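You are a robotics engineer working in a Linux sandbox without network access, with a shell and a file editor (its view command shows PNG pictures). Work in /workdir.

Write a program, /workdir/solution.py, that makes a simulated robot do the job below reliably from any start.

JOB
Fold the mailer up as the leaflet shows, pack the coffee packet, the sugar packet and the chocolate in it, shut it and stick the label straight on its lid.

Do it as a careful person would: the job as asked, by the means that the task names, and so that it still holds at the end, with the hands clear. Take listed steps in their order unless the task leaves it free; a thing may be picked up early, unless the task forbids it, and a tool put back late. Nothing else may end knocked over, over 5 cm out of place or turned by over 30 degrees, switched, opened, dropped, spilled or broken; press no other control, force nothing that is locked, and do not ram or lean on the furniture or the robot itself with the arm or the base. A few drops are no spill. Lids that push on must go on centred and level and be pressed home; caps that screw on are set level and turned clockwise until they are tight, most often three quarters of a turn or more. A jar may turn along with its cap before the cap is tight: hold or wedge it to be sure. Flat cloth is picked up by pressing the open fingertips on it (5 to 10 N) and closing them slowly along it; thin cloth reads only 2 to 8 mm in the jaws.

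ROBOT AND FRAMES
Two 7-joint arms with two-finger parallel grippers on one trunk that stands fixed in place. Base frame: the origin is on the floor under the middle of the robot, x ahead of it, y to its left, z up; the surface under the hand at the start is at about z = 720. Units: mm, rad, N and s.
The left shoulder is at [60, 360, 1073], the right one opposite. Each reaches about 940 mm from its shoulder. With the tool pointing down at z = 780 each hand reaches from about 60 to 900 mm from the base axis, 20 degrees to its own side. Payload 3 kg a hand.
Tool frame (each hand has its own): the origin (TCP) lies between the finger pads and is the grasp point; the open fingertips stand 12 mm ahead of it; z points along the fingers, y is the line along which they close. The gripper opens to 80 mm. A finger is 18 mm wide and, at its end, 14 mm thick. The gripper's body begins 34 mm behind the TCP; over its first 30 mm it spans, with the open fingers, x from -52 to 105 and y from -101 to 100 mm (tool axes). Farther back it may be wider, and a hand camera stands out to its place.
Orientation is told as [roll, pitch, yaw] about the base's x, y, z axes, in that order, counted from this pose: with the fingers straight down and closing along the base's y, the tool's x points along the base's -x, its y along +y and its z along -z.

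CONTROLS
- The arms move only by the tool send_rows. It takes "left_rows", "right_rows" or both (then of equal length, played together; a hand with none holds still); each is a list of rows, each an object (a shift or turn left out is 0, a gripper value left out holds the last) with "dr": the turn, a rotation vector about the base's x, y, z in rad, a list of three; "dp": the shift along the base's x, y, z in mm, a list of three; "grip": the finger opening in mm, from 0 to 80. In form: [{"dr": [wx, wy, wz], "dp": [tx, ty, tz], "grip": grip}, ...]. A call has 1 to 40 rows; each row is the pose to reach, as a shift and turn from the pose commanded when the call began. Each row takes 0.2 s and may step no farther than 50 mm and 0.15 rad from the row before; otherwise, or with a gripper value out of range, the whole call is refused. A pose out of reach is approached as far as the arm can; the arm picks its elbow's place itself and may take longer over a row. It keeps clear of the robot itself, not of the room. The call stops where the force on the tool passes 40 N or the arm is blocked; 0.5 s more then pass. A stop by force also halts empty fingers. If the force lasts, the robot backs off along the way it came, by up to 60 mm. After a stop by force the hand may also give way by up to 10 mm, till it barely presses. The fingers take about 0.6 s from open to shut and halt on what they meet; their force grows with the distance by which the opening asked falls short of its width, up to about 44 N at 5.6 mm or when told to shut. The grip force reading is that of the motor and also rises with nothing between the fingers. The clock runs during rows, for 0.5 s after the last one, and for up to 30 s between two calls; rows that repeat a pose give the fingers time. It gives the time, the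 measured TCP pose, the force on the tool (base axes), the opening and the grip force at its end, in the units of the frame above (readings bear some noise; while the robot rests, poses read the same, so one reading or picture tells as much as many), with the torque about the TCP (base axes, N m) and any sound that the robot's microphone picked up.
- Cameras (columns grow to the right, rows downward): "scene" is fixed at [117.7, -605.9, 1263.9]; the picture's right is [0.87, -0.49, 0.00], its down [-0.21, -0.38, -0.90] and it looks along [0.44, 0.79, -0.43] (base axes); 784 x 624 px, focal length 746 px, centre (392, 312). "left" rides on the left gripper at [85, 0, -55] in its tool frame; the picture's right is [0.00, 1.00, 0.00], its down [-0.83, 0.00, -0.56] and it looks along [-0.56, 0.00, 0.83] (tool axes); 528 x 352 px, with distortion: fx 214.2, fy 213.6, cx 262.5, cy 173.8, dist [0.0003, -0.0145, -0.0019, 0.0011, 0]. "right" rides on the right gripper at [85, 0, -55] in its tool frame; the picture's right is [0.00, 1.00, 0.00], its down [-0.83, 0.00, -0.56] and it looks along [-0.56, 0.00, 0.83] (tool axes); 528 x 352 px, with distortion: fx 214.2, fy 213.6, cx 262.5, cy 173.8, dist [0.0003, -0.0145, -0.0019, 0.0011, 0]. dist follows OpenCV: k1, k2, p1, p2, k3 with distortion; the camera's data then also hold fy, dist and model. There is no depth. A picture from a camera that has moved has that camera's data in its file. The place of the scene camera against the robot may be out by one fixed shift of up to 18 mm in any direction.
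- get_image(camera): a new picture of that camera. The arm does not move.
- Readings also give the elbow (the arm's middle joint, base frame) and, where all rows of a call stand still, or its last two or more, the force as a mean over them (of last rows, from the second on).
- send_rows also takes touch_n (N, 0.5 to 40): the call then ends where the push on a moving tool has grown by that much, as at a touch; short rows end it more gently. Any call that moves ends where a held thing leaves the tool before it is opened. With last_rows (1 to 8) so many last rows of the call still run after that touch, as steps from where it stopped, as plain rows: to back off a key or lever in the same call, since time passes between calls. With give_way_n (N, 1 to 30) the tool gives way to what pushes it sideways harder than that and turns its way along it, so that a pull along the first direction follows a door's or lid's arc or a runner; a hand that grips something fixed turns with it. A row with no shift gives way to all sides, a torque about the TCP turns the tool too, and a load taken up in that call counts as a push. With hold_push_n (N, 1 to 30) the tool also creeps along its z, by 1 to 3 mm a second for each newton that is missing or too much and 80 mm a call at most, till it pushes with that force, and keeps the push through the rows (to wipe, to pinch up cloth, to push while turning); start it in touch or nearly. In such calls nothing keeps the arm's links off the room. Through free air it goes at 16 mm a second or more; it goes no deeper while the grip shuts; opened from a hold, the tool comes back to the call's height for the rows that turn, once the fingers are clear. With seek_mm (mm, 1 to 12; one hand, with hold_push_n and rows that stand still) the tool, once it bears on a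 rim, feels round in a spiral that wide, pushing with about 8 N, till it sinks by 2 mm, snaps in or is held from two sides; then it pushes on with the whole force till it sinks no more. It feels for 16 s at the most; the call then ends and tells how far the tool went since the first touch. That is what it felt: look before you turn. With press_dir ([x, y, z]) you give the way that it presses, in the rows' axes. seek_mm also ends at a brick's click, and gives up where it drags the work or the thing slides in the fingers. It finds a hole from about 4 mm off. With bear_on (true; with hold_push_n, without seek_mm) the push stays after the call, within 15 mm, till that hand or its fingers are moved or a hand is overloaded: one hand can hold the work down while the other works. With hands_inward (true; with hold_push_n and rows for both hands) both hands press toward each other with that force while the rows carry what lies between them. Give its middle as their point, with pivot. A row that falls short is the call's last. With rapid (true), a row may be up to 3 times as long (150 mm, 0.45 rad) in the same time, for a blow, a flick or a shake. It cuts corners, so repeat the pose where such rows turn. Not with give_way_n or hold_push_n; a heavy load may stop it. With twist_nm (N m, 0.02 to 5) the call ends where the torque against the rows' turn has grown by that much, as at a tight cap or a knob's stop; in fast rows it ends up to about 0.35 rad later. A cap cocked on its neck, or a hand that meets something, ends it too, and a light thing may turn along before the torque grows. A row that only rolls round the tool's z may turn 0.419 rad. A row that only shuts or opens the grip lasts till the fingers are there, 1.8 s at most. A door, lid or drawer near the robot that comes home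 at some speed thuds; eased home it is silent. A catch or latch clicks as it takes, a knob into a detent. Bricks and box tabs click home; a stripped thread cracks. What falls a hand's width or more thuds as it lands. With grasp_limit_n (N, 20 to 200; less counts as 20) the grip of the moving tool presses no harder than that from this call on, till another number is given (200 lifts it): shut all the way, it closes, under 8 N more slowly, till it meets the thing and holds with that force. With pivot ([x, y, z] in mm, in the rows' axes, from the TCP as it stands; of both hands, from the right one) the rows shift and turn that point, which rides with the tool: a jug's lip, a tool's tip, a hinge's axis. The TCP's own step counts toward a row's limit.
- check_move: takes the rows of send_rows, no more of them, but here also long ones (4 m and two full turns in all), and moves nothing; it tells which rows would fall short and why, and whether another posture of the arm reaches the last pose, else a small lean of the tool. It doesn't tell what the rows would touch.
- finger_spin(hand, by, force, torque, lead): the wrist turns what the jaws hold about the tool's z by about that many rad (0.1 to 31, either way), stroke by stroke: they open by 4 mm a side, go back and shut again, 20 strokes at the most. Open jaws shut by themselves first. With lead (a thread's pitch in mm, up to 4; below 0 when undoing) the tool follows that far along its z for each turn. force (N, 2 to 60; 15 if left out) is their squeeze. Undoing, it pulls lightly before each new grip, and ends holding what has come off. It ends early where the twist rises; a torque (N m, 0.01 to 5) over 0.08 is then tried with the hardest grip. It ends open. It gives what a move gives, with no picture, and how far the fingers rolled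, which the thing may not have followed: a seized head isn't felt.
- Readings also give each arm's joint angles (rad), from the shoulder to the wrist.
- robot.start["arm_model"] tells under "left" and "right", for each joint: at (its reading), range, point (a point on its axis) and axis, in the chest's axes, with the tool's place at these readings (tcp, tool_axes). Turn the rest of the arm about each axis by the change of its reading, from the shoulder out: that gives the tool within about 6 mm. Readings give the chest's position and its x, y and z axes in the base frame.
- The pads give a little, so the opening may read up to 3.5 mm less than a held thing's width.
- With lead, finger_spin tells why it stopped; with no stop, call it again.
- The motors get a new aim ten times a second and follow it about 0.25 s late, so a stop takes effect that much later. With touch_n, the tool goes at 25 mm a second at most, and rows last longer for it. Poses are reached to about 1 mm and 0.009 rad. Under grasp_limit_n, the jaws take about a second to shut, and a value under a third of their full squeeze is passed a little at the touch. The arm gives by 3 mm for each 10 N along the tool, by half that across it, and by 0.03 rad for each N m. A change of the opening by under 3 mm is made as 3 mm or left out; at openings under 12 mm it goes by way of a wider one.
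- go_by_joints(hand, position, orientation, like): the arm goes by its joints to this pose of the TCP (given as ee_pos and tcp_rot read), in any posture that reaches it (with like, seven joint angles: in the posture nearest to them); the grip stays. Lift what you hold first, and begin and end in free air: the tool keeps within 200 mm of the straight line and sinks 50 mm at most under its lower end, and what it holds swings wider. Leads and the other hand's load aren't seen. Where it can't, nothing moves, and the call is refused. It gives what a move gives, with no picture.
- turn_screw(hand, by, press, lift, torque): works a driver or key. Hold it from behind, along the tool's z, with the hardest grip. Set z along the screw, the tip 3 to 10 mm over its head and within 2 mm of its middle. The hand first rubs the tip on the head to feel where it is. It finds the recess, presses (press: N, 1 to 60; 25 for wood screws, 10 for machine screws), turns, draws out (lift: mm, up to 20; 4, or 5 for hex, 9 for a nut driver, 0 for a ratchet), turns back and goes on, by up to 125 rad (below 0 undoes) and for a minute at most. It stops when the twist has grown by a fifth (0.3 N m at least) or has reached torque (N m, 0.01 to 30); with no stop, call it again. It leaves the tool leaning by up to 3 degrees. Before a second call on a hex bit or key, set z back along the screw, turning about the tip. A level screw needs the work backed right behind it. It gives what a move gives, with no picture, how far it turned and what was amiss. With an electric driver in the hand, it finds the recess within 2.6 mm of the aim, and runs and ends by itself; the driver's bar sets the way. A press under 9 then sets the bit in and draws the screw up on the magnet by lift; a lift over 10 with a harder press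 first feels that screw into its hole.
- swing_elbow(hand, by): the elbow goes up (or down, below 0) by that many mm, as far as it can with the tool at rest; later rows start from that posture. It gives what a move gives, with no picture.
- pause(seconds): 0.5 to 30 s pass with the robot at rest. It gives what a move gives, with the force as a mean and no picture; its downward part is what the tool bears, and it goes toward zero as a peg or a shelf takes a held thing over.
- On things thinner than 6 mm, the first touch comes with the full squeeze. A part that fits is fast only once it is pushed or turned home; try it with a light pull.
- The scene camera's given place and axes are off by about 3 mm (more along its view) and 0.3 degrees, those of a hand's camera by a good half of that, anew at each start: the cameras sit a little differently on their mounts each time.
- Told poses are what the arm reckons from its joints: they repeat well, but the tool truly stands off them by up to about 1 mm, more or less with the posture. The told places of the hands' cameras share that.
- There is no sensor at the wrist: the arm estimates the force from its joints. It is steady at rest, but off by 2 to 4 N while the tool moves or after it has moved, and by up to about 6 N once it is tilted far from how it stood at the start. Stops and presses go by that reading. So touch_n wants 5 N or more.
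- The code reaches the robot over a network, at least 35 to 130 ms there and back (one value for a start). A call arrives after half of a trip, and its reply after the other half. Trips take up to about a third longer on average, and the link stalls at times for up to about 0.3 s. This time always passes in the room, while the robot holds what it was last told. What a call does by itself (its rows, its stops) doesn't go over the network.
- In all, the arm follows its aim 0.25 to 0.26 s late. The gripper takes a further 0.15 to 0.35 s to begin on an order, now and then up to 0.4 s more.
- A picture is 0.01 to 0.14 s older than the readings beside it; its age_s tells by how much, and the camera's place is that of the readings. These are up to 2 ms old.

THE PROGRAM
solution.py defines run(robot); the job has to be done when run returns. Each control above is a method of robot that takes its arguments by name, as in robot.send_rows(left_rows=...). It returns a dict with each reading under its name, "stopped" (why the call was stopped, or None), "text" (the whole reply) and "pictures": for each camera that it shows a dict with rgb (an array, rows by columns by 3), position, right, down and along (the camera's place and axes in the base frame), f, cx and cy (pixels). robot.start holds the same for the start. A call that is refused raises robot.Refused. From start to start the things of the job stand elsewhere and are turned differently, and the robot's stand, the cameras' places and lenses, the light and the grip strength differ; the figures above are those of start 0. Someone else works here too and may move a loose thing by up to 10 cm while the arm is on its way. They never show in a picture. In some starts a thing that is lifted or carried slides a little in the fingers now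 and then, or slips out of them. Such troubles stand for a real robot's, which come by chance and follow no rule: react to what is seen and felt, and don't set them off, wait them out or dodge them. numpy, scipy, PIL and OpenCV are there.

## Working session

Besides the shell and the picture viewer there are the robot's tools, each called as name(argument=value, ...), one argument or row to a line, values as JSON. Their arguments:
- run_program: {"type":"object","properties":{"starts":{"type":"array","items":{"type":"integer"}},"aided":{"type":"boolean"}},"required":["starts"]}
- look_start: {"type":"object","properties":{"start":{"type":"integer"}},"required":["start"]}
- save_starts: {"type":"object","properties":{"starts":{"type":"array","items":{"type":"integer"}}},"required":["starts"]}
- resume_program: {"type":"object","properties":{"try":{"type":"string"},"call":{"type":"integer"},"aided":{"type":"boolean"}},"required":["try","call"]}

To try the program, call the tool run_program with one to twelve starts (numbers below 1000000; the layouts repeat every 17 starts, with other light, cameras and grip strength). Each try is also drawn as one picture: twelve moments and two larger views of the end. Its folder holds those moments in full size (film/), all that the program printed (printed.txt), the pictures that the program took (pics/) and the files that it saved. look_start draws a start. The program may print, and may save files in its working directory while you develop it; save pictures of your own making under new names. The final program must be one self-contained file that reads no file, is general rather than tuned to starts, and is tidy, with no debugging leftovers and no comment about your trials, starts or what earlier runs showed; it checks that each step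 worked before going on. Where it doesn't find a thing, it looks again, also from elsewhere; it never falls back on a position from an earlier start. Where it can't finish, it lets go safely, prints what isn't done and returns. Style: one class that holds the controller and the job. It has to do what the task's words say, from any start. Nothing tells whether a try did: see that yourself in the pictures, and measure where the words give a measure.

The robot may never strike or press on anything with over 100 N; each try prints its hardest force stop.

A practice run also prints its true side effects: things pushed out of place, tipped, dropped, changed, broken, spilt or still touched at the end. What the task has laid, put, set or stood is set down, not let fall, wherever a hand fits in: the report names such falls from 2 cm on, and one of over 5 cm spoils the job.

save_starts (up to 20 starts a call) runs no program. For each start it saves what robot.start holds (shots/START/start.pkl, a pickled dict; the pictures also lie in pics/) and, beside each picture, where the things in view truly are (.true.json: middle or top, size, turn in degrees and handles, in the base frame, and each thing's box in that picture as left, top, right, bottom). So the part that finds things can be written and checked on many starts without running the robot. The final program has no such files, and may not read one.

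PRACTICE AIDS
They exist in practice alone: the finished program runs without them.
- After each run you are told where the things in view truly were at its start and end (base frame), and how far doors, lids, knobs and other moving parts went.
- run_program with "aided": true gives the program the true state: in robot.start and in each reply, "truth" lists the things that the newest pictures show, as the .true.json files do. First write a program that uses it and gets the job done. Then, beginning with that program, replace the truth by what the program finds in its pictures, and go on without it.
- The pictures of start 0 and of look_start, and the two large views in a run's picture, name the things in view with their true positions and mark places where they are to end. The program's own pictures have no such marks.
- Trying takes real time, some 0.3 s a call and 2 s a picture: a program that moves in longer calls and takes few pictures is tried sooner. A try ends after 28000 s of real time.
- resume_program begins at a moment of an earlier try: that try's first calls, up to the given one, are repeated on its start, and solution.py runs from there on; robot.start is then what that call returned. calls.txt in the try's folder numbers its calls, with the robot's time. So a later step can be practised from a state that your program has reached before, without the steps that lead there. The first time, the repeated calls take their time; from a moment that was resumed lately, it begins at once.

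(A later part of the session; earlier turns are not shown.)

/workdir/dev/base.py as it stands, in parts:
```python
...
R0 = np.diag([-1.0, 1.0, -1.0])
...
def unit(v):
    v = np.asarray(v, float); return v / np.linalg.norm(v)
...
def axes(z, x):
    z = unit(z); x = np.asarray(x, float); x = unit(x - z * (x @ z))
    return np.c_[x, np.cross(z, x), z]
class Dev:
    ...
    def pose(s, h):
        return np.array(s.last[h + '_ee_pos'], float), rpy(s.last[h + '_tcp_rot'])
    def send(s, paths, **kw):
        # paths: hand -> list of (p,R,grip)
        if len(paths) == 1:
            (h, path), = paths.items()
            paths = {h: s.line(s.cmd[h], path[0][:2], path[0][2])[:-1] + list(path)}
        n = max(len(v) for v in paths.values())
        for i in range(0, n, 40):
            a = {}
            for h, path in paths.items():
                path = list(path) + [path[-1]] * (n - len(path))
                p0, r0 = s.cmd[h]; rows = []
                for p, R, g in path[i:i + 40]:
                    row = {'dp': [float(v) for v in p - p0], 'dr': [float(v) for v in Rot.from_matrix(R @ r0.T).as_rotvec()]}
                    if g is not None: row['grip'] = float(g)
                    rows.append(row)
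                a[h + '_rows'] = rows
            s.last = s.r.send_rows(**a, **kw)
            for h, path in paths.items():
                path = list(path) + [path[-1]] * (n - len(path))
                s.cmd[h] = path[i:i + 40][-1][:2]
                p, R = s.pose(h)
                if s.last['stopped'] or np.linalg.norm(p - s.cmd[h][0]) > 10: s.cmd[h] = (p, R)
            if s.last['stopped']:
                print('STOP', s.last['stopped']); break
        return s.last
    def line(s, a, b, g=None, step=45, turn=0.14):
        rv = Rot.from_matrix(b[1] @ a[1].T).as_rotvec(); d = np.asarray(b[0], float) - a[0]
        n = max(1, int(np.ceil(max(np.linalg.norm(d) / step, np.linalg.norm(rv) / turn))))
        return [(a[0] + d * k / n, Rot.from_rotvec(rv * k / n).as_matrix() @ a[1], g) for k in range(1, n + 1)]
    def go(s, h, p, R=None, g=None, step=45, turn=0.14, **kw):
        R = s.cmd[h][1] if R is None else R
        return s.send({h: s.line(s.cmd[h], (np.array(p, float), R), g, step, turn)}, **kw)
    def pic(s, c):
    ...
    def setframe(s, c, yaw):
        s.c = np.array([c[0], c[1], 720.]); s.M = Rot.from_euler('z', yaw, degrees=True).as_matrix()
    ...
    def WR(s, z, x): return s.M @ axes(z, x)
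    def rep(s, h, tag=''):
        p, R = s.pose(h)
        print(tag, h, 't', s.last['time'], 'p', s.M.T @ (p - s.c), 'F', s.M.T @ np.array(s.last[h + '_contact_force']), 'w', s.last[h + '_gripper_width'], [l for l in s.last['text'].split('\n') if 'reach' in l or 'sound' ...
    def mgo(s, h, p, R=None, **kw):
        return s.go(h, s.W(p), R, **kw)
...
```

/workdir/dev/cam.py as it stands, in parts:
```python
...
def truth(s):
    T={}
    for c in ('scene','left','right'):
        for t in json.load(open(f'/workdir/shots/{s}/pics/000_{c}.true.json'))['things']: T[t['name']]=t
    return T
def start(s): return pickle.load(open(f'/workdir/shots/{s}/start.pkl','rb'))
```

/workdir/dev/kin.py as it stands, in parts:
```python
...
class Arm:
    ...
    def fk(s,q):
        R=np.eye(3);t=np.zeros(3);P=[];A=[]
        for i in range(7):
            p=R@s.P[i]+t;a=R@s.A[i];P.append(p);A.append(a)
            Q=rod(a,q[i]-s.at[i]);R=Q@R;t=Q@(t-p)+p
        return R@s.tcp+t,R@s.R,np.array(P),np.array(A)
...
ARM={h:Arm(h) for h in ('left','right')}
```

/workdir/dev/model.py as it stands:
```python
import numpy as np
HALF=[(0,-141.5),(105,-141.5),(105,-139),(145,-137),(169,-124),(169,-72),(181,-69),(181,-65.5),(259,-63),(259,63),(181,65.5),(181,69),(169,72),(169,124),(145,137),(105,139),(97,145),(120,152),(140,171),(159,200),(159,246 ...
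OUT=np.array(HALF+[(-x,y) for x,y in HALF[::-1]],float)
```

View /workdir/runs/016_start7/film.png

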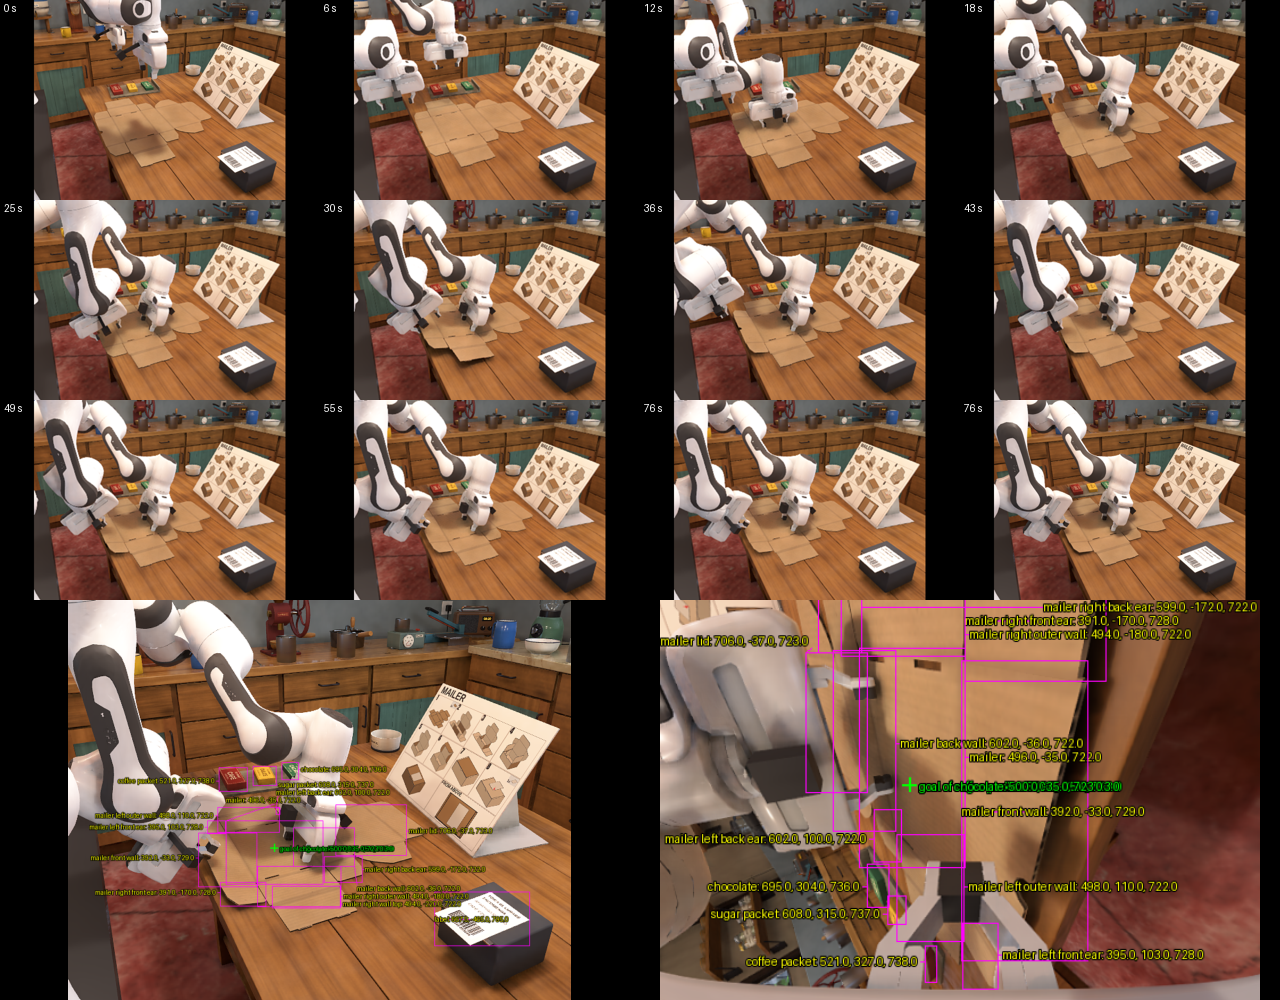

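```bash
cd /workdir/dev; cat > t1.py <<'E'
from kin import *
np.set_printoptions(suppress=True,precision=2,linewidth=200)
a=ARM['right']
print(a.at);print(a.rng.T);print(a.P);print(a.A);print(a.tcp)
p,R,P,A=a.fk(np.zeros(7));print(p,R,P,A,sep='\n')
from cam import *
from model import OUT
import cv2
W=np.full((3*330,6*330,3),255,np.uint8)
def rect(c,s,yaw):
    r=Rot.from_euler('z',yaw,degrees=True).as_matrix()[:2,:2]
    return np.array(c[:2])+(np.array([[1,1],[1,-1],[-1,-1],[-1,1]])*np.array(s[:2])/2)@r.T
for s in range(17):
    T=truth(s); ox,oy=(s%6)*330,(s//6)*330
    def px(P): P=np.atleast_2d(P); return np.c_[ox+165-P[:,1]*0.25,oy+310-P[:,0]*0.25].astype(np.int32)
    m=T['mailer'];r=Rot.from_euler('z',m['yaw'],degrees=True).as_matrix()[:2,:2]
    cv2.polylines(W,[px(np.array(m['centre'][:2])+OUT@r.T)],True,(150,90,20),1)
    for n,t in T.items():
        if 'size' in t and 'centre' in t and n!='mailer':
            cv2.polylines(W,[px(rect(t['centre'],t['size'],t['yaw']))],True,(0,0,200) if 'leaf' in n else (0,130,0),1)
    for y in (360,-360): cv2.circle(W,tuple(px([60,y])[0].tolist()),4,(0,0,0),-1)
    cv2.line(W,tuple(px([0,600])[0].tolist()),tuple(px([0,-600])[0].tolist()),(200,200,200))
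    cv2.putText(W,str(s),(ox+5,oy+20),0,0.6,(0,0,0),1)
    print(s,m['centre'],m['yaw'],[n for n in T if not n.startswith('mailer') and n not in('coffee packet','sugar packet','chocolate','label','order board')])
Image.fromarray(W).save('/workdir/view/a.png')
E
python t1.py
```

```text
[ 0.74 -0.04  0.12  2.14  0.01  1.04  0.85]
[[-2.86 -1.73 -2.86  0.1  -2.86 -0.58 -3.65]
 [ 2.86  1.73  2.86  3.04  2.86  3.12  2.08]]
[[  60.  -360.  1073. ]
 [  60.  -360.  1073. ]
 [  50.8 -368.3 1388.8]
 [ 104.9 -306.1 1392. ]
 [ 350.3  -24.7 1270.1]
 [ 350.3  -24.7 1270.1]
 [ 408.2   41.5 1163.1]]
[[ 0.    0.    1.  ]
 [-0.67  0.74  0.  ]
 [-0.03 -0.03  1.  ]
 [-0.75  0.66 -0.  ]
 [ 0.57  0.65 -0.5 ]
 [-0.75  0.66  0.  ]
 [-0.   -0.   -1.  ]]
[ 408.2   41.5 1063.1]
[ -27.91 -360.01 1980.02]
[[ 1.  0. -0.]
 [-0.  1. -0.]
 [ 0.  0.  1.]]
[[  60.   -360.   1073.  ]
 [  60.   -360.   1073.  ]
 [  60.02 -359.94 1389.04]
 [ 142.52 -359.97 1389.03]
 [  60.09 -359.99 1773.05]
 [  60.09 -359.99 1773.05]
 [ -27.89 -360.01 1880.02]]
[[ 0.  0.  1.]
 [-0.  1.  0.]
 [ 0.  0.  1.]
 [ 0.  1.  0.]
 [-0. -0.  1.]
 [ 0.  1.  0.]
 [-0. -0.  1.]]
0 [459.0, 109.0, 721.0] -54.0 []
1 [502.0, -48.0, 721.0] -85.0 []
2 [490.0, 107.0, 721.0] -69.0 ['label feeder']
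3 [484.0, 26.0, 721.0] -103.0 ['label feeder']
4 [374.0, -87.0, 721.0] -97.0 []
5 [503.0, -68.0, 721.0] -60.0 ['label feeder']
6 [405.0, -47.0, 721.0] -94.0 []
7 [485.0, -36.0, 721.0] -91.0 []
8 [511.0, -18.0, 721.0] -105.0 []
9 [429.0, -23.0, 721.0] -80.0 ['label feeder']
10 [502.0, 31.0, 721.0] -99.0 []
11 [468.0, 56.0, 721.0] -100.0 ['label feeder']
12 [410.0, 99.0, 721.0] -85.0 []
13 [437.0, 31.0, 721.0] -98.0 []
14 [456.0, -27.0, 721.0] -87.0 []
15 [400.0, 102.0, 721.0] -84.0 ['label feeder']
16 [402.0, 37.0, 721.0] -101.0 []
```

View /workdir/view/a.png

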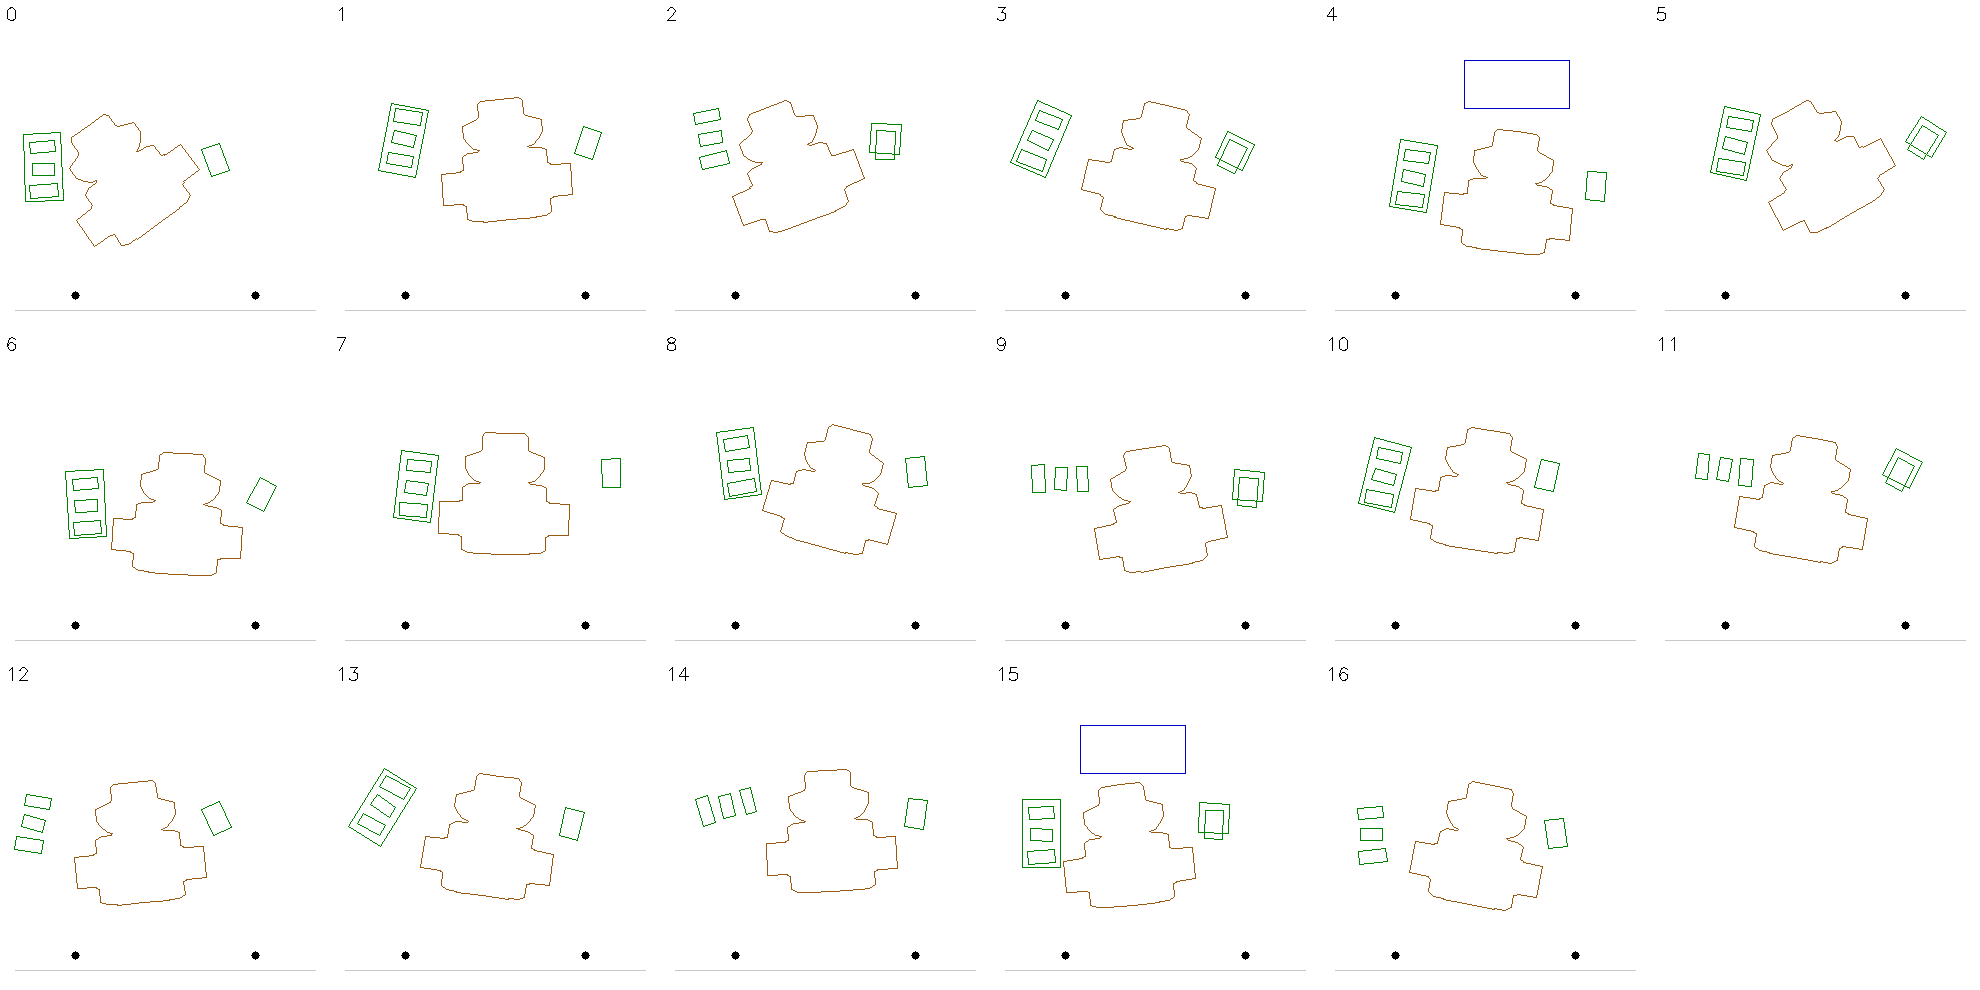

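```bash
cd /workdir; cat > dev/e1.py <<'E'
def chk(d,h,poses):
    p0,r0=d.cmd[h]
    rows=[{'dp':[float(v) for v in p-p0],'dr':[float(v) for v in Rot.from_matrix(R@r0.T).as_rotvec()]} for p,R in poses]
    return d.r.check_move(**{h+'_rows':rows})
def run(robot):
    d = Dev(robot)
    d.go('left',[350,500,1100])
    d.go('right',[420,-80,950],axes([0,0,-1],[0,-1,0]))
    first=True
    for yaw in (-105,-90,-55):
      for b in (30,45,55):
        print('yaw',yaw,'lean',b)
        for x in (215,250,290,340):
            line=''
            for y in (100,50,0,-50,-100,-150):
                M=Rot.from_euler('z',yaw,degrees=True).as_matrix(); B=np.radians(b)
                R=M@axes([0,np.sin(B),-np.cos(B)],[1,0,0])
                r=chk(d,'right',[(np.array([x,y,830.]),R),(np.array([x,y,725.]),R)])
                if first: print(r); first=False
                t=r['text']
                k='ok'
                if 'short' in t and 'row' in t:
                    k='B' if 'body' in t or 'itself' in t else ('J'+t.split('joint ')[1][0] if 'joint ' in t else '?')
                    if k=='?': print(t)
                line+='%4s'%k
            print(x,line)
E
cat dev/base.py dev/e1.py > solution.py
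```

```text
(no output)
```

run_program(
  starts=[7],
  aided=true,
)

```text
start 7: the program ran to its end; ended at 17 s after 218 calls; force stops 0; side effects: none; picture: runs/017_start7/film.png
truly, at the start (base frame, mm): mailer middle [485.0, -36.0, 721.0], turned -91.0 degrees; coffee packet middle [521.0, 327.0, 738.0], turned -94.0 degrees; mailer inside top [489.0, -36.0, 723.0], turned -91.0 degrees; sugar packet middle [608.0, 315.0, 737.0], turned -99.0 degrees; chocolate middle [695.0, 304.0, 736.0], turned -95.0 degrees; label middle [667.0, -465.0, 795.0], turned -89.0 degrees; order board middle [615.0, 315.0, 735.0], turned -97.0 degrees; mailer right outer wall middle [482.0, -181.0, 721.0], turned to 0.0 degrees (shut 90.0, open 0.0); mailer left inner wall middle [490.0, 188.0, 721.0], turned to 0.0 degrees (shut 90.0, open 0.0); mailer right wall top middle [481.0, -221.0, 721.0], turned to 0.0 degrees (shut 90.0, open 0.0); mailer right back ear middle [587.0, -175.0, 721.0], turned to 0.0 degrees (shut 90.0, open 0.0); mailer left wall top middle [490.0, 149.0, 721.0], turned to 0.0 degrees (shut 90.0, open 0.0); mailer right inner wall middle [480.0, -260.0, 721.0], turned to 0.0 degrees (shut 90.0, open 0.0); mailer right front ear middle [378.0, -170.0, 721.0], turned to -0.0 degrees (shut 90.0, open 0.0); mailer back wall middle [591.0, -38.0, 721.0], turned to -0.0 degrees (shut 90.0, open 0.0); mailer left outer wall middle [489.0, 109.0, 721.0], turned to 0.0 degrees (shut 90.0, open 0.0)
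truly, at the end (base frame, mm): mailer middle [485.0, -36.0, 721.0], turned -91.0 degrees; coffee packet middle [521.0, 327.0, 738.0], turned -94.0 degrees; mailer inside top [489.0, -36.0, 723.0], turned -91.0 degrees; sugar packet middle [608.0, 315.0, 737.0], turned -99.0 degrees; chocolate middle [695.0, 304.0, 736.0], turned -95.0 degrees; label middle [667.0, -465.0, 795.0], turned -89.0 degrees; mailer front wall middle [380.0, -34.0, 721.0], turned to 0.0 degrees (shut 90.0, open 0.0); mailer right front ear middle [378.0, -170.0, 721.0], turned to -0.0 degrees (shut 90.0, open 0.0); mailer right outer wall middle [482.0, -181.0, 721.0], turned to 0.0 degrees (shut 90.0, open 0.0); mailer right wall top middle [481.0, -221.0, 721.0], turned to 0.0 degrees (shut 90.0, open 0.0); mailer back wall middle [591.0, -38.0, 721.0], turned to -0.0 degrees (shut 90.0, open 0.0); mailer left front ear middle [384.0, 103.0, 721.0], turned to -0.0 degrees (shut 90.0, open 0.0); mailer right inner wall middle [480.0, -260.0, 721.0], turned to 0.0 degrees (shut 90.0, open 0.0); mailer right back ear middle [587.0, -175.0, 721.0], turned to 0.0 degrees (shut 90.0, open 0.0); mailer left outer wall middle [489.0, 109.0, 721.0], turned to 0.0 degrees (shut 90.0, open 0.0); mailer left wall top middle [490.0, 149.0, 721.0], turned to 0.0 degrees (shut 90.0, open 0.0)
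truly, parts that move: mailer right outer wall turns from 90 (shut) to 0 (open) degrees: 0 at the start, 0 to 0 on the way, 0 at the end; mailer left inner wall turns from 90 (shut) to 0 (open) degrees: 0 at the start, 0 to 0 on the way, 0 at the end; mailer right wall top turns from 90 (shut) to 0 (open) degrees: 0 at the start, 0 to 0 on the way, 0 at the end; mailer right back ear turns from 90 (shut) to 0 (open) degrees: 0 at the start, 0 to 0 on the way, 0 at the end; mailer left wall top turns from 90 (shut) to 0 (open) degrees: 0 at the start, 0 to 0 on the way, 0 at the end; mailer right inner wall turns from 90 (shut) to 0 (open) degrees: 0 at the start, 0 to 0 on the way, 0 at the end; mailer right front ear turns from 90 (shut) to 0 (open) degrees: -0 at the start, -0 to -0 on the way, -0 at the end; mailer back wall turns from 90 (shut) to 0 (open) degrees: -0 at the start, -0 to -0 on the way, -0 at the end
'axis': [-1.0, 0.02, 0.0], 'pivot': [481.0, -217.0, 721.0], 'now': 0.0, 'shut_open': [90.0, 0.0]}, {'name': 'mailer back wall', 'centre': [591.0, -38.0, 721.0], 'moves': 'turns', 'axis': [-0.02, -1.0, 0.0], 'pivot': [554.0, -38.0, 721.0], 'now': -0.0, 'shut_open': [90.0, 0.0]}, {'name': 'mailer left front ear', 'centre': [384.0, 103.0, 721.0], 'handles': [[389.0, 128.0, 721.0]], 'moves': 'turns', 'axis': [1.0, -0.02, 0.0], 'pivot': [382.0, 71.0, 721.0], 'now': -0.0, 'shut_open': [90.0, 0.0]}, {'name': 'mailer right inner wall', 'centre': [480.0, -260.0, 721.0], 'handles': [[480.0, -288.0, 721.0]], 'moves': 'turns', 'axis': [-1.0, 0.02, 0.0], 'pivot': [481.0, -224.0, 721.0], 'now': 0.0, 'shut_open': [90.0, 0.0]}, {'name': 'mailer right back ear', 'centre': [587.0, -175.0, 721.0], 'handles': [[582.0, -200.0, 721.0]], 'moves': 'turns', 'axis': [-1.0, 0.02,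 0.0], 'pivot': [589.0, -143.0, 721.0], 'now': 0.0, 'shut_open': [90.0, 0.0]}, {'name': 'mailer left outer wall', 'centre': [489.0, 109.0, 721.0], 'moves': 'turns', 'axis': [1.0, -0.02, 0.0], 'pivot': [488.0, 72.0, 721.0], 'now': 0.0, 'shut_open': [90.0, 0.0]}, {'name': 'mailer left wall top', 'centre': [490.0, 149.0, 721.0], 'moves': 'turns', 'axis': [1.0, -0.02, 0.0], 'pivot': [490.0, 145.0, 721.0], 'now': 0.0, 'shut_open': [90.0, 0.0]}], 'pictures': {}}
215    B   B   B   B   B  J4
250    B   B   B   B   B   B
290   ok  ok  ok  ok  ok  ok
340   ok  ok  ok  ok  ok  ok
yaw -105 lean 45
215    B   B   B   B   B   B
250    B   B   B   B   B   B
290    B   B   B   B   B   B
340   ok  ok  ok  ok  ok  ok
yaw -105 lean 55
215    B   B   B   B   B   B
250    B   B   B   B   B   B
290    B   B   B   B   B   B
340   ok  ok  ok  ok  ok  ok
yaw -90 lean 30
215    B   B   B   B   B   B
250    B   B   B   B   B   B
290    B   B   B   B   B   B
340   ok  ok  ok  ok  ok  ok
yaw -90 lean 45
215    B   B   B   B   B   B
250    B   B   B   B   B   B
290    B   B   B   B   B   B
340   ok  ok  ok  ok  ok  ok
yaw -90 lean 55
215    B   B   B   B   B   B
250    B   B   B   B   B   B
290    B   B   B   B   B   B
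340   ok  ok  ok  ok  ok  ok
yaw -55 lean 30
215    B   B   B   B   B   B
250    B   B   B   B   B   B
290   ok  ok  ok  ok  ok  ok
340   ok  ok  ok  ok  ok  ok
yaw -55 lean 45
215    B   B   B   B   B  J4
250    B   B   B   B   B  J4
290   ok  ok  ok  ok  ok  J4
340   ok  ok  ok  ok  J5  J5
yaw -55 lean 55
215    B   B   B   B   B   B
250    B   B   B   B   B  J4
290   ok  ok  ok  ok  ok   B
340   ok  ok  ok  ok  J5  J5
```

```bash
cd /workdir; cat > dev/geo.py <<'E'
# ---- mailer model (mailer frame: X right, Y toward the lid, z up from the table)
def mirror(half): return half + [(-x, y) for x, y in half[::-1]]
PANELS = {
    'base': (None, None, None, mirror([(108.3, -69), (108.3, 69)])),
    'front': ('base', (0, -69), (0, -1), mirror([(105, -69), (105, -141.5), (10, -141.5), (7, -134.5), (0.1, -131.5)])),
    'back': ('base', (0, 69), (0, 1), mirror([(105, 69), (105, 142)])),
    'lid': ('back', (0, 142), (0, 1), mirror([(96.7, 142), (96.7, 276.6)])),
    'tuck': ('lid', (0, 276.6), (0, 1), mirror([(91.5, 276.6), (91.5, 328), (78, 342)])),
}
for _s, _n in ((1, 'R'), (-1, 'L')):
    for _name, _par, _x, _poly in (
            ('fear', 'front', 105, [(105, -72), (169, -72), (169, -124), (145, -137), (105, -139)]),
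            ('bear', 'back', 105, [(105, 72), (169, 72), (169, 124), (145, 137), (105, 139)]),
            ('wing', 'lid', 96.7, [(96.7, 145), (120, 152), (140, 171), (159, 200), (159, 246), (96.7, 269)]),
            ('outer', 'base', 108.3, [(108.3, -69), (181.2, -69), (181.2, 69), (108.3, 69)]),
            ('top', 'outer' + _n, 181.2, [(181.2, -65.5), (188.1, -65.5), (188.1, 65.5), (181.2, 65.5)]),
            ('inner', 'top' + _n, 188.1, [(188.1, -65.5), (259, -63), (259, 63), (188.1, 65.5)])):
        PANELS[_name + _n] = (_par, (_s * _x, 0), (_s, 0), [(_s * x, y) for x, y in _poly])
def frames(ang):
    """panel -> (R, t) mapping flat coordinates (X, Y, off mid-plane) into the mailer frame"""
    F = {'base': (np.eye(3), np.array([0, 0, 1.5]))}
    for n, (par, piv, out, _) in PANELS.items():
        if par:
            Q = Rot.from_rotvec(np.cross([*out, 0], [0, 0, 1]) * np.radians(ang.get(n, 0))).as_matrix()
            piv = np.array([*piv, 0.]); R, t = F[par]
            F[n] = (R @ Q, R @ (piv - Q @ piv) + t)
    return F
def spot(ang, panel, p):
    R, t = frames(ang)[panel]; return R @ np.array(p, float) + t
TN = {'front': 'front wall', 'back': 'back wall', 'lid': 'lid', 'tuck': 'tuck flap'}
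for _n, _w in (('R', 'right'), ('L', 'left')):
    for _a, _b in (('fear', 'front ear'), ('bear', 'back ear'), ('wing', 'lid wing'), ('outer', 'outer wall'), ('top', 'wall top'), ('inner', 'inner wall')):
        TN[_a + _n] = _w + ' ' + _b
def rot(axis, deg): return Rot.from_rotvec(unit(axis) * np.radians(deg)).as_matrix()
EX, EY, EZ = np.eye(3)
E
cat > dev/mk.sh <<'E'
#!/bin/bash
cd /workdir; cat dev/base.py dev/geo.py dev/e1.py > solution.py; python -c "import ast;ast.parse(open('solution.py').read())"
E
chmod +x dev/mk.sh
cat > dev/e1.py <<'E'
def run(robot):
    d = Dev(robot)
    T={t['name']:t for t in robot.start['truth']}
    d.setframe(T['mailer']['centre'],T['mailer']['yaw'])
    # holder
    RH=d.WR([0,np.sin(.35),-np.cos(.35)],[0,-1,0])
    d.go('left',d.W([-230,223,200]),d.WR([0,0,-1],[0,1,0]))
    d.mgo('right',[10,0,120],RH); d.mgo('right',[10,0,28]); d.mgo('right',[10,0,8],step=2,touch_n=6); d.rep('right')
    d.send({'right':[(*d.cmd['right'],None)]*5},hold_push_n=25,bear_on=True,press_dir=[0,0,-1]); d.rep('right')
    def pad(th,b,inw,dz=0,deep=1.5,g=80):
        ang={'back':th,'lid':min(0.6*th,14),'wingL':min(0.7*th,14)}
        c=spot(ang,'wingL',[-159,223,0])+[inw,0,dz]
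        Q=frames(ang)['lid'][0]; B=np.radians(b)
        R=Q@axes([np.sin(B),0,-np.cos(B)],[0,1,0]); n=Q@np.array([np.cos(B),0,np.sin(B)])
        return d.W(c+n*g/2-(12.2-deep)*R[:,2]),d.M@R,g
    d.go('left',*pad(0,3,-6,40)); d.go('left',*pad(0,3,-6,8)); d.go('left',*pad(0,3,-6,-6),step=1.5,touch_n=5); d.rep('left')
    dz=d.pose('left')[0][2]-pad(0,3,-6,0)[0][2]+0.6; print('dz',dz)
    d.cmd['left']=d.pose('left')
    path=[pad(0,3,i,dz) for i in (-6,-3,0,2,4)]
    path+=[pad(th,b,i,dz) for th,b,i in ((1,5,5),(2.5,10,6),(4,17,7),(6,24,8),(8,31,9),(10,38,10),(12,45,10.5),(14,52,11),(16,59,11.5),(17,66,12),(18,73,12))]
    path+=[pad(18,75,12,dz,dp) for dp in (5,10,15,20,25)]
    d.send({'left':path}); d.rep('left'); d.rep('right'); d.truth(('left',))
    for a1 in (45,70,90,100):
        th0=locals().get('th0',18)
        d.send({'left':[pad(th,80,6,0,25,70) for th in np.linspace(th0,a1,int((a1-th0)/5)+2)]}); th0=a1
        d.rep('left',a1); d.rep('right'); d.truth(('left',))
    d.send({'left':[pad(th,80,6,0,25,70) for th in np.linspace(100,50,10)]});d.rep('left'); d.truth(('left',))
    robot.pause(seconds=10); d.truth(('left','scene'))
E
dev/mk.sh
```

```text
(no output)
```

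run_program(
  starts=[7],
  aided=true,
)

```text
start 7: the program crashed; ended at 15 s after 9 calls; force stops 0; side effects: parcel is still touched; picture: runs/018_start7/film.png
truly, at the start (base frame, mm): mailer middle [485.0, -36.0, 721.0], turned -91.0 degrees; coffee packet middle [521.0, 327.0, 738.0], turned -94.0 degrees; mailer inside top [489.0, -36.0, 723.0], turned -91.0 degrees; sugar packet middle [608.0, 315.0, 737.0], turned -99.0 degrees; chocolate middle [695.0, 304.0, 736.0], turned -95.0 degrees; label middle [667.0, -465.0, 795.0], turned -89.0 degrees; order board middle [615.0, 315.0, 735.0], turned -97.0 degrees; mailer right outer wall middle [482.0, -181.0, 721.0], turned to 0.0 degrees (shut 90.0, open 0.0); mailer left inner wall middle [490.0, 188.0, 721.0], turned to 0.0 degrees (shut 90.0, open 0.0); mailer right wall top middle [481.0, -221.0, 721.0], turned to 0.0 degrees (shut 90.0, open 0.0); mailer right back ear middle [587.0, -175.0, 721.0], turned to 0.0 degrees (shut 90.0, open 0.0); mailer left wall top middle [490.0, 149.0, 721.0], turned to 0.0 degrees (shut 90.0, open 0.0); mailer right inner wall middle [480.0, -260.0, 721.0], turned to 0.0 degrees (shut 90.0, open 0.0); mailer right front ear middle [378.0, -170.0, 721.0], turned to -0.0 degrees (shut 90.0, open 0.0); mailer back wall middle [591.0, -38.0, 721.0], turned to -0.0 degrees (shut 90.0, open 0.0); mailer left outer wall middle [489.0, 109.0, 721.0], turned to 0.0 degrees (shut 90.0, open 0.0)
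truly, at the end (base frame, mm): mailer middle [485.0, -36.0, 721.0], turned -91.0 degrees; coffee packet middle [521.0, 327.0, 738.0], turned -94.0 degrees; mailer inside top [489.0, -36.0, 723.0], turned -91.0 degrees; sugar packet middle [608.0, 315.0, 737.0], turned -99.0 degrees; chocolate middle [695.0, 304.0, 736.0], turned -95.0 degrees; label middle [667.0, -465.0, 795.0], turned -89.0 degrees; mailer front wall middle [380.0, -34.0, 722.0], turned to 0.0 degrees (shut 90.0, open 0.0); mailer back wall middle [591.0, -38.0, 721.0], turned to 0.0 degrees (shut 90.0, open 0.0); mailer right outer wall middle [482.0, -181.0, 721.0], turned to 0.0 degrees (shut 90.0, open 0.0); mailer left outer wall middle [489.0, 109.0, 721.0], turned to 0.0 degrees (shut 90.0, open 0.0); mailer right front ear middle [378.0, -170.0, 722.0], turned to 0.0 degrees (shut 90.0, open 0.0); mailer right back ear middle [586.0, -175.0, 722.0], turned to 0.0 degrees (shut 90.0, open 0.0); mailer right wall top middle [481.0, -221.0, 721.0], turned to -0.0 degrees (shut 90.0, open 0.0); mailer left front ear middle [384.0, 103.0, 722.0], turned to 0.0 degrees (shut 90.0, open 0.0); mailer left back ear middle [593.0, 98.0, 722.0], turned to 0.0 degrees (shut 90.0, open 0.0); mailer left wall top middle [490.0, 149.0, 721.0], turned to -0.0 degrees (shut 90.0, open 0.0)
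truly, parts that move: mailer right outer wall turns from 90 (shut) to 0 (open) degrees: 0 at the start, 0 to 0 on the way, 0 at the end; mailer left inner wall turns from 90 (shut) to 0 (open) degrees: 0 at the start, 0 to 0 on the way, 0 at the end; mailer right wall top turns from 90 (shut) to 0 (open) degrees: 0 at the start, 0 to 0 on the way, -0 at the end; mailer right back ear turns from 90 (shut) to 0 (open) degrees: 0 at the start, 0 to 0 on the way, 0 at the end; mailer left wall top turns from 90 (shut) to 0 (open) degrees: 0 at the start, 0 to 0 on the way, -0 at the end; mailer right inner wall turns from 90 (shut) to 0 (open) degrees: 0 at the start, 0 to 0 on the way, 0 at the end; mailer right front ear turns from 90 (shut) to 0 (open) degrees: -0 at the start, -0 to -0 on the way, 0 at the end; mailer back wall turns from 90 (shut) to 0 (open) degrees: -0 at the start, -0 to -0 on the way, 0 at the end
STOP stopped in row 8 (right hand): the force on the tool changed by as much as was asked; the commanded pose now lies on the row's line, as far along as the tool got
 right t 10.1 p [10.1 -0.2 17.7] F [ 0.8 -0.8  1.6] w 79.9 []
 right t 11.7 p [10.1 -0.2 17.3] F [ 4.6 -2.6 24.1] w 79.9 []
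Traceback (most recent call last):
  File "solution.py", line 136, in run
    d.go('left',*pad(0,3,-6,40)); d.go('left',*pad(0,3,-6,8)); d.go('left',*pad(0,3,-6,-6),step=1.5,touch_n=5); d.rep('left')
                                                               ~~~~^^^^^^^^^^^^^^^^^^^^^^^^^^^^^^^^^^^^^^^^^^^
  File "solution.py", line 48, in go
    return s.send({h: s.line(s.cmd[h], (np.array(p, float), R), g, step, turn)}, **kw)
           ~~~~~~^^^^^^^^^^^^^^^^^^^^^^^^^^^^^^^^^^^^^^^^^^^^^^^^^^^^^^^^^^^^^^^^^^^^^
  File "solution.py", line 33, in send
    s.last = s.r.send_rows(**a, **kw)
             ~~~~~~~~~~~~~^^^^^^^^^^^
Refused: row 1 steps farther than a row can; nothing moved
```

```bash
cd /workdir; cut -c1-400 runs/018_start7/calls.txt
```

```text
1 5.3 s send_rows
2 6.9 s send_rows
3 8.0 s send_rows
4 10.1 s send_rows
5 11.7 s send_rows
6 12.6 s send_rows
7 13.5 s send_rows
8 14.8 s send_rows
```

View /workdir/runs/018_start7/film.png

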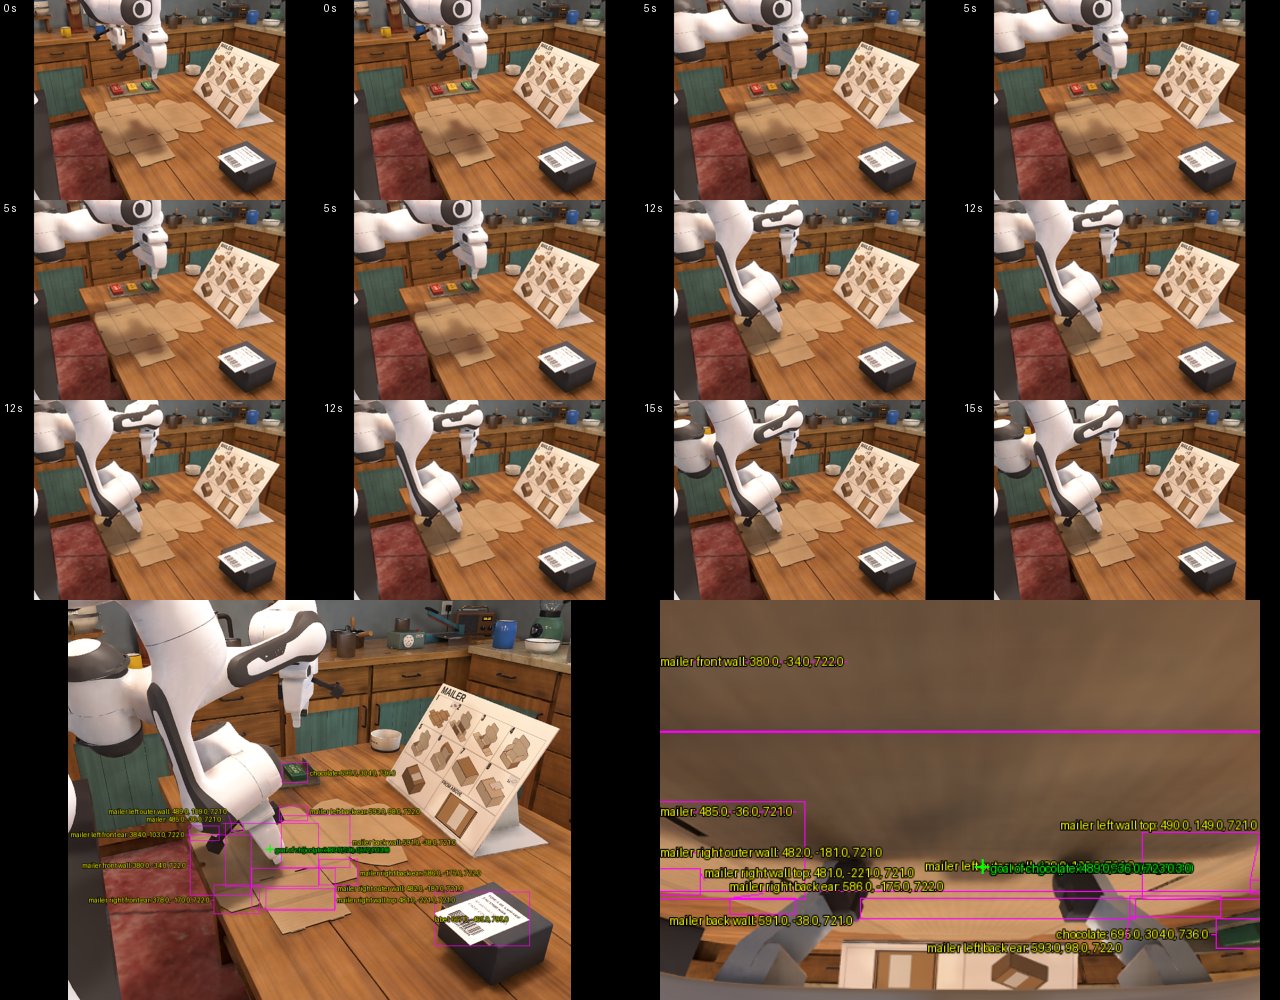

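```bash
cd /workdir; python - <<'E'
s=open('dev/base.py').read()
s=s.replace("""                if s.last['stopped'] or np.linalg.norm(p - s.cmd[h][0]) > 10: s.cmd[h] = (p, R)
            if s.last['stopped']:
                print('STOP', s.last['stopped']); break""","""                if s.last['stopped'] or short: s.cmd[h] = (p, R)
            if short: print('SHORT', short[0][:260])
            if s.last['stopped']: print('STOP', s.last['stopped'][:75])
            if s.last['stopped'] or short: break""")
s=s.replace("""            s.last = s.r.send_rows(**a, **kw)
""","""            s.last = s.r.send_rows(**a, **kw)
            short = [l for l in s.last['text'].split('\\n') if 'out of reach' in l]
            for l in s.last['text'].split('\\n'):
                if 'sound' in l or 'heard' in l or 'click' in l: print('SOUND', l[:120])
""")
s=s.replace("""    def go(s, h, p, R=None, g=None, step=45, turn=0.14, **kw):
        R = s.cmd[h][1] if R is None else R
        return s.send({h: s.line(s.cmd[h], (np.array(p, float), R), g, step, turn)}, **kw)""","""    def split(s, h, R):
        z = R[:, 2]; ax = np.cross([0, 0, -1], z); n = np.linalg.norm(ax)
        lean = ax / max(n, 1e-9) * np.arctan2(n, -z[2])
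        Q = Rot.from_rotvec(-lean).as_matrix() @ R @ R0; yaw = np.arctan2(Q[1, 0], Q[0, 0])
        mid = np.radians(95) * (1 if h == 'right' else -1)
        return lean, mid + (yaw - mid + np.pi) % (2 * np.pi) - np.pi
    def way(s, h, a, b, g=None, step=45, turn=0.14):
        (l0, y0), (l1, y1) = s.split(h, a[1]), s.split(h, b[1]); d = np.asarray(b[0], float) - a[0]
        n = max(1, int(np.ceil(max(np.linalg.norm(d) / step, np.hypot(np.linalg.norm(l1 - l0), y1 - y0) / turn * 1.02))))
        while True:
            P = [(a[0] + d * t, Rot.from_rotvec(l0 + (l1 - l0) * t).as_matrix() @ Rot.from_euler('z', y0 + (y1 - y0) * t).as_matrix() @ R0, g) for t in np.arange(n + 1) / n]
            if max(Rot.from_matrix(u[1] @ v[1].T).magnitude() for u, v in zip(P, P[1:])) <= turn + 0.005: return P[1:]
            n += 1
    def go(s, h, p, R=None, g=None, step=45, turn=0.14, **kw):
        R = s.cmd[h][1] if R is None else R
        return s.send({h: s.way(h, s.cmd[h], (np.array(p, float), R), g, step, turn)}, **kw)""")
s=s.replace("""            paths = {h: s.line(s.cmd[h], path[0][:2], path[0][2])[:-1] + list(path)}""","""            full = []; prev = s.cmd[h]
            for q in path: full += s.line(prev, q[:2], q[2], 48, 0.148)[:-1] + [q]; prev = q
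            paths = {h: full}""")
s=s.replace(""", [l for l in s.last['text'].split('\\n') if 'reach' in l or 'sound' in l or 'heard' in l])""",""", 'q', ' '.join('%.1f' % v for v in s.last[h + '_joint angles']))""")
open('dev/base.py','w').write(s)
E
dev/mk.sh
```

```text
(no output)
```

run_program(
  starts=[7],
  aided=true,
)

```text
start 7: the program ran to its end; ended at 36 s after 23 calls; force stops 1, the hardest at 41 N; side effects: parcel is still touched; picture: runs/019_start7/film.png
truly, at the start (base frame, mm): mailer middle [485.0, -36.0, 721.0], turned -91.0 degrees; coffee packet middle [521.0, 327.0, 738.0], turned -94.0 degrees; mailer inside top [489.0, -36.0, 723.0], turned -91.0 degrees; sugar packet middle [608.0, 315.0, 737.0], turned -99.0 degrees; chocolate middle [695.0, 304.0, 736.0], turned -95.0 degrees; label middle [667.0, -465.0, 795.0], turned -89.0 degrees; order board middle [615.0, 315.0, 735.0], turned -97.0 degrees; mailer right outer wall middle [482.0, -181.0, 721.0], turned to 0.0 degrees (shut 90.0, open 0.0); mailer left inner wall middle [490.0, 188.0, 721.0], turned to 0.0 degrees (shut 90.0, open 0.0); mailer right wall top middle [481.0, -221.0, 721.0], turned to 0.0 degrees (shut 90.0, open 0.0); mailer right back ear middle [587.0, -175.0, 721.0], turned to 0.0 degrees (shut 90.0, open 0.0); mailer left wall top middle [490.0, 149.0, 721.0], turned to 0.0 degrees (shut 90.0, open 0.0); mailer right inner wall middle [480.0, -260.0, 721.0], turned to 0.0 degrees (shut 90.0, open 0.0); mailer right front ear middle [378.0, -170.0, 721.0], turned to -0.0 degrees (shut 90.0, open 0.0); mailer back wall middle [591.0, -38.0, 721.0], turned to -0.0 degrees (shut 90.0, open 0.0); mailer left outer wall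 middle [489.0, 109.0, 721.0], turned to 0.0 degrees (shut 90.0, open 0.0)
truly, at the end (base frame, mm): mailer middle [485.0, -37.0, 721.0], turned -92.0 degrees; mailer inside top [489.0, -37.0, 723.0], turned -92.0 degrees; chocolate middle [695.0, 304.0, 736.0], turned -95.0 degrees; label middle [667.0, -465.0, 795.0], turned -89.0 degrees; mailer front wall middle [380.0, -33.0, 722.0], turned to 0.0 degrees (shut 90.0, open 0.0); mailer back wall middle [590.0, -40.0, 721.0], turned to -0.0 degrees (shut 90.0, open 0.0); mailer left lid wing middle [699.0, 81.0, 722.0], turned to 0.5 degrees (shut 90.0, open 0.0); mailer left back ear middle [593.0, 96.0, 722.0], turned to 0.0 degrees (shut 90.0, open 0.0); mailer right outer wall middle [480.0, -182.0, 722.0], turned to 0.0 degrees (shut 90.0, open 0.0); mailer left outer wall middle [489.0, 108.0, 721.0], turned to -0.0 degrees (shut 90.0, open 0.0); mailer right back ear middle [585.0, -176.0, 722.0], turned to 0.0 degrees (shut 90.0, open 0.0); mailer right front ear middle [377.0, -170.0, 722.0], turned to 0.0 degrees (shut 90.0, open 0.0); mailer right wall top middle [479.0, -221.0, 722.0], turned to -0.0 degrees (shut 90.0, open 0.0); mailer lid middle [694.0, -43.0, 721.0], turned to 0.0 degrees (shut 90.0, open 0.0); mailer left front ear middle [385.0, 103.0, 722.0], turned to 0.0 degrees (shut 90.0, open 0.0); mailer left wall top middle [491.0, 148.0, 721.0], turned to 0.0 degrees (shut 90.0, open 0.0)
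truly, parts that move: mailer right outer wall turns from 90 (shut) to 0 (open) degrees: 0 at the start, 0 to 0 on the way, 0 at the end; mailer left inner wall turns from 90 (shut) to 0 (open) degrees: 0 at the start, 0 to 0 on the way, 0 at the end; mailer right wall top turns from 90 (shut) to 0 (open) degrees: 0 at the start, 0 to 0 on the way, -0 at the end; mailer right back ear turns from 90 (shut) to 0 (open) degrees: 0 at the start, 0 to 0 on the way, 0 at the end; mailer left wall top turns from 90 (shut) to 0 (open) degrees: 0 at the start, 0 to 0 on the way, 0 at the end; mailer right inner wall turns from 90 (shut) to 0 (open) degrees: 0 at the start, 0 to 0 on the way, 0 at the end; mailer right front ear turns from 90 (shut) to 0 (open) degrees: -0 at the start, -0 to -0 on the way, 0 at the end; mailer back wall turns from 90 (shut) to 0 (open) degrees: -0 at the start, -0 to -0 on the way, -0 at the end
e force on the tool changed by as much as w
 left t 16.9 p [-125.7  222.2   15.4] F [ 0.2  1.5 -0.3] w 79.9 q 0.1 1.0 0.3 1.5 -0.3 0.7 -2.6
dz 1.7212257284082626
STOP stopped in row 7 (right hand): the force on the tool passed its limit at 41
 left t 18.7 p [-120.6  225.1   15.7] F [-0.5  0.9  1.7] w 79.9 q 0.1 1.0 0.3 1.5 -0.3 0.7 -2.6
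 right t 18.7 p [ 9.  -1.7 17.9] F [ 1.1 -8.4 14.6] w 79.9 q 0.9 0.7 -0.4 2.2 -1.1 -0.0 1.8
  T {'left lid wing': 0.5} ([484.0, -37.0, 722.0], -92.0, 0)
SHORT left hand out of reach, approached as far as the arm can: row 10 (row 10: joint 2, 7 at its end (1 is at the shoulder); short by 8.0 mm and 0.14 rad)
45 left t 21.5 p [-130.9  190.3   95.3] F [-1.1  1.2  2.1] w 70.1 q -0.9 1.7 1.2 1.9 -0.3 0.4 -3.6
 right t 21.5 p [ 9.8 -0.  17.9] F [ 0.5 -1.3 -0.5] w 79.9 q 0.9 0.7 -0.4 2.2 -1.1 -0.0 1.8
  T {'left lid wing': 0.5} ([485.0, -37.0, 721.0], -92.0, 0)
SHORT left hand out of reach, approached as far as the arm can: row 1 (row 1: joint 2, 7 at its end (1 is at the shoulder); short by 17.0 mm and 0.122 rad)
70 left t 22.3 p [-130.3  187.3   99. ] F [-1.1  2.   0.8] w 70.1 q -0.9 1.7 1.2 1.9 -0.4 0.4 -3.7
 right t 22.3 p [10.  -0.1 17.8] F [ 0.6 -1.1 -0.5] w 79.9 q 0.9 0.7 -0.4 2.2 -1.1 -0.0 1.8
  T {'left lid wing': 0.5} ([485.0, -37.0, 721.0], -92.0, 0)
SHORT left hand out of reach, approached as far as the arm can: row 1 (row 1: joint 2, 7 at its end (1 is at the shoulder); short by 12.0 mm and 0.105 rad)
90 left t 23.3 p [-130.2  180.2  104. ] F [-1.1  0.8  1.9] w 70.1 q -0.9 1.7 1.2 1.9 -0.4 0.4 -3.6
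 right t 23.3 p [ 9.9 -0.1 17.9] F [ 0.8 -0.8 -1.7] w 79.9 q 0.9 0.7 -0.4 2.2 -1.1 -0.0 1.8
  T {'left lid wing': 0.5} ([485.0, -37.0, 721.0], -92.0, 0)
SHORT left hand out of reach, approached as far as the arm can: row 1 (row 1: joint 2, 7 at its end (1 is at the shoulder); short by 12.0 mm and 0.105 rad)
100 left t 24.9 p [-129.3  172.3  107.5] F [-0.8  1.3  1.6] w 70.1 q -0.9 1.7 1.2 2.0 -0.4 0.4 -3.6
 right t 24.9 p [ 9.9 -0.1 17.8] F [ 0.  -1.1 -0.8] w 79.9 q 0.9 0.7 -0.4 2.2 -1.1 -0.0 1.8
  T {'left lid wing': 0.5} ([485.0, -37.0, 721.0], -92.0, 0)
SHORT left hand out of reach, approached as far as the arm can: row 1 (row 1: joint 2, 7 at its end (1 is at the shoulder); short by 12.0 mm and 0.105 rad)
 left t 25.7 p [-129.2  165.2  110.3] F [-1.1  0.1  0.4] w 70.1 q -1.0 1.7 1.2 2.0 -0.5 0.3 -3.6
  T {'left lid wing': 0.5} ([485.0, -37.0, 721.0], -92.0, 0)
  T {'left lid wing': 0.5} ([485.0, -37.0, 721.0], -92.0, 0)
```

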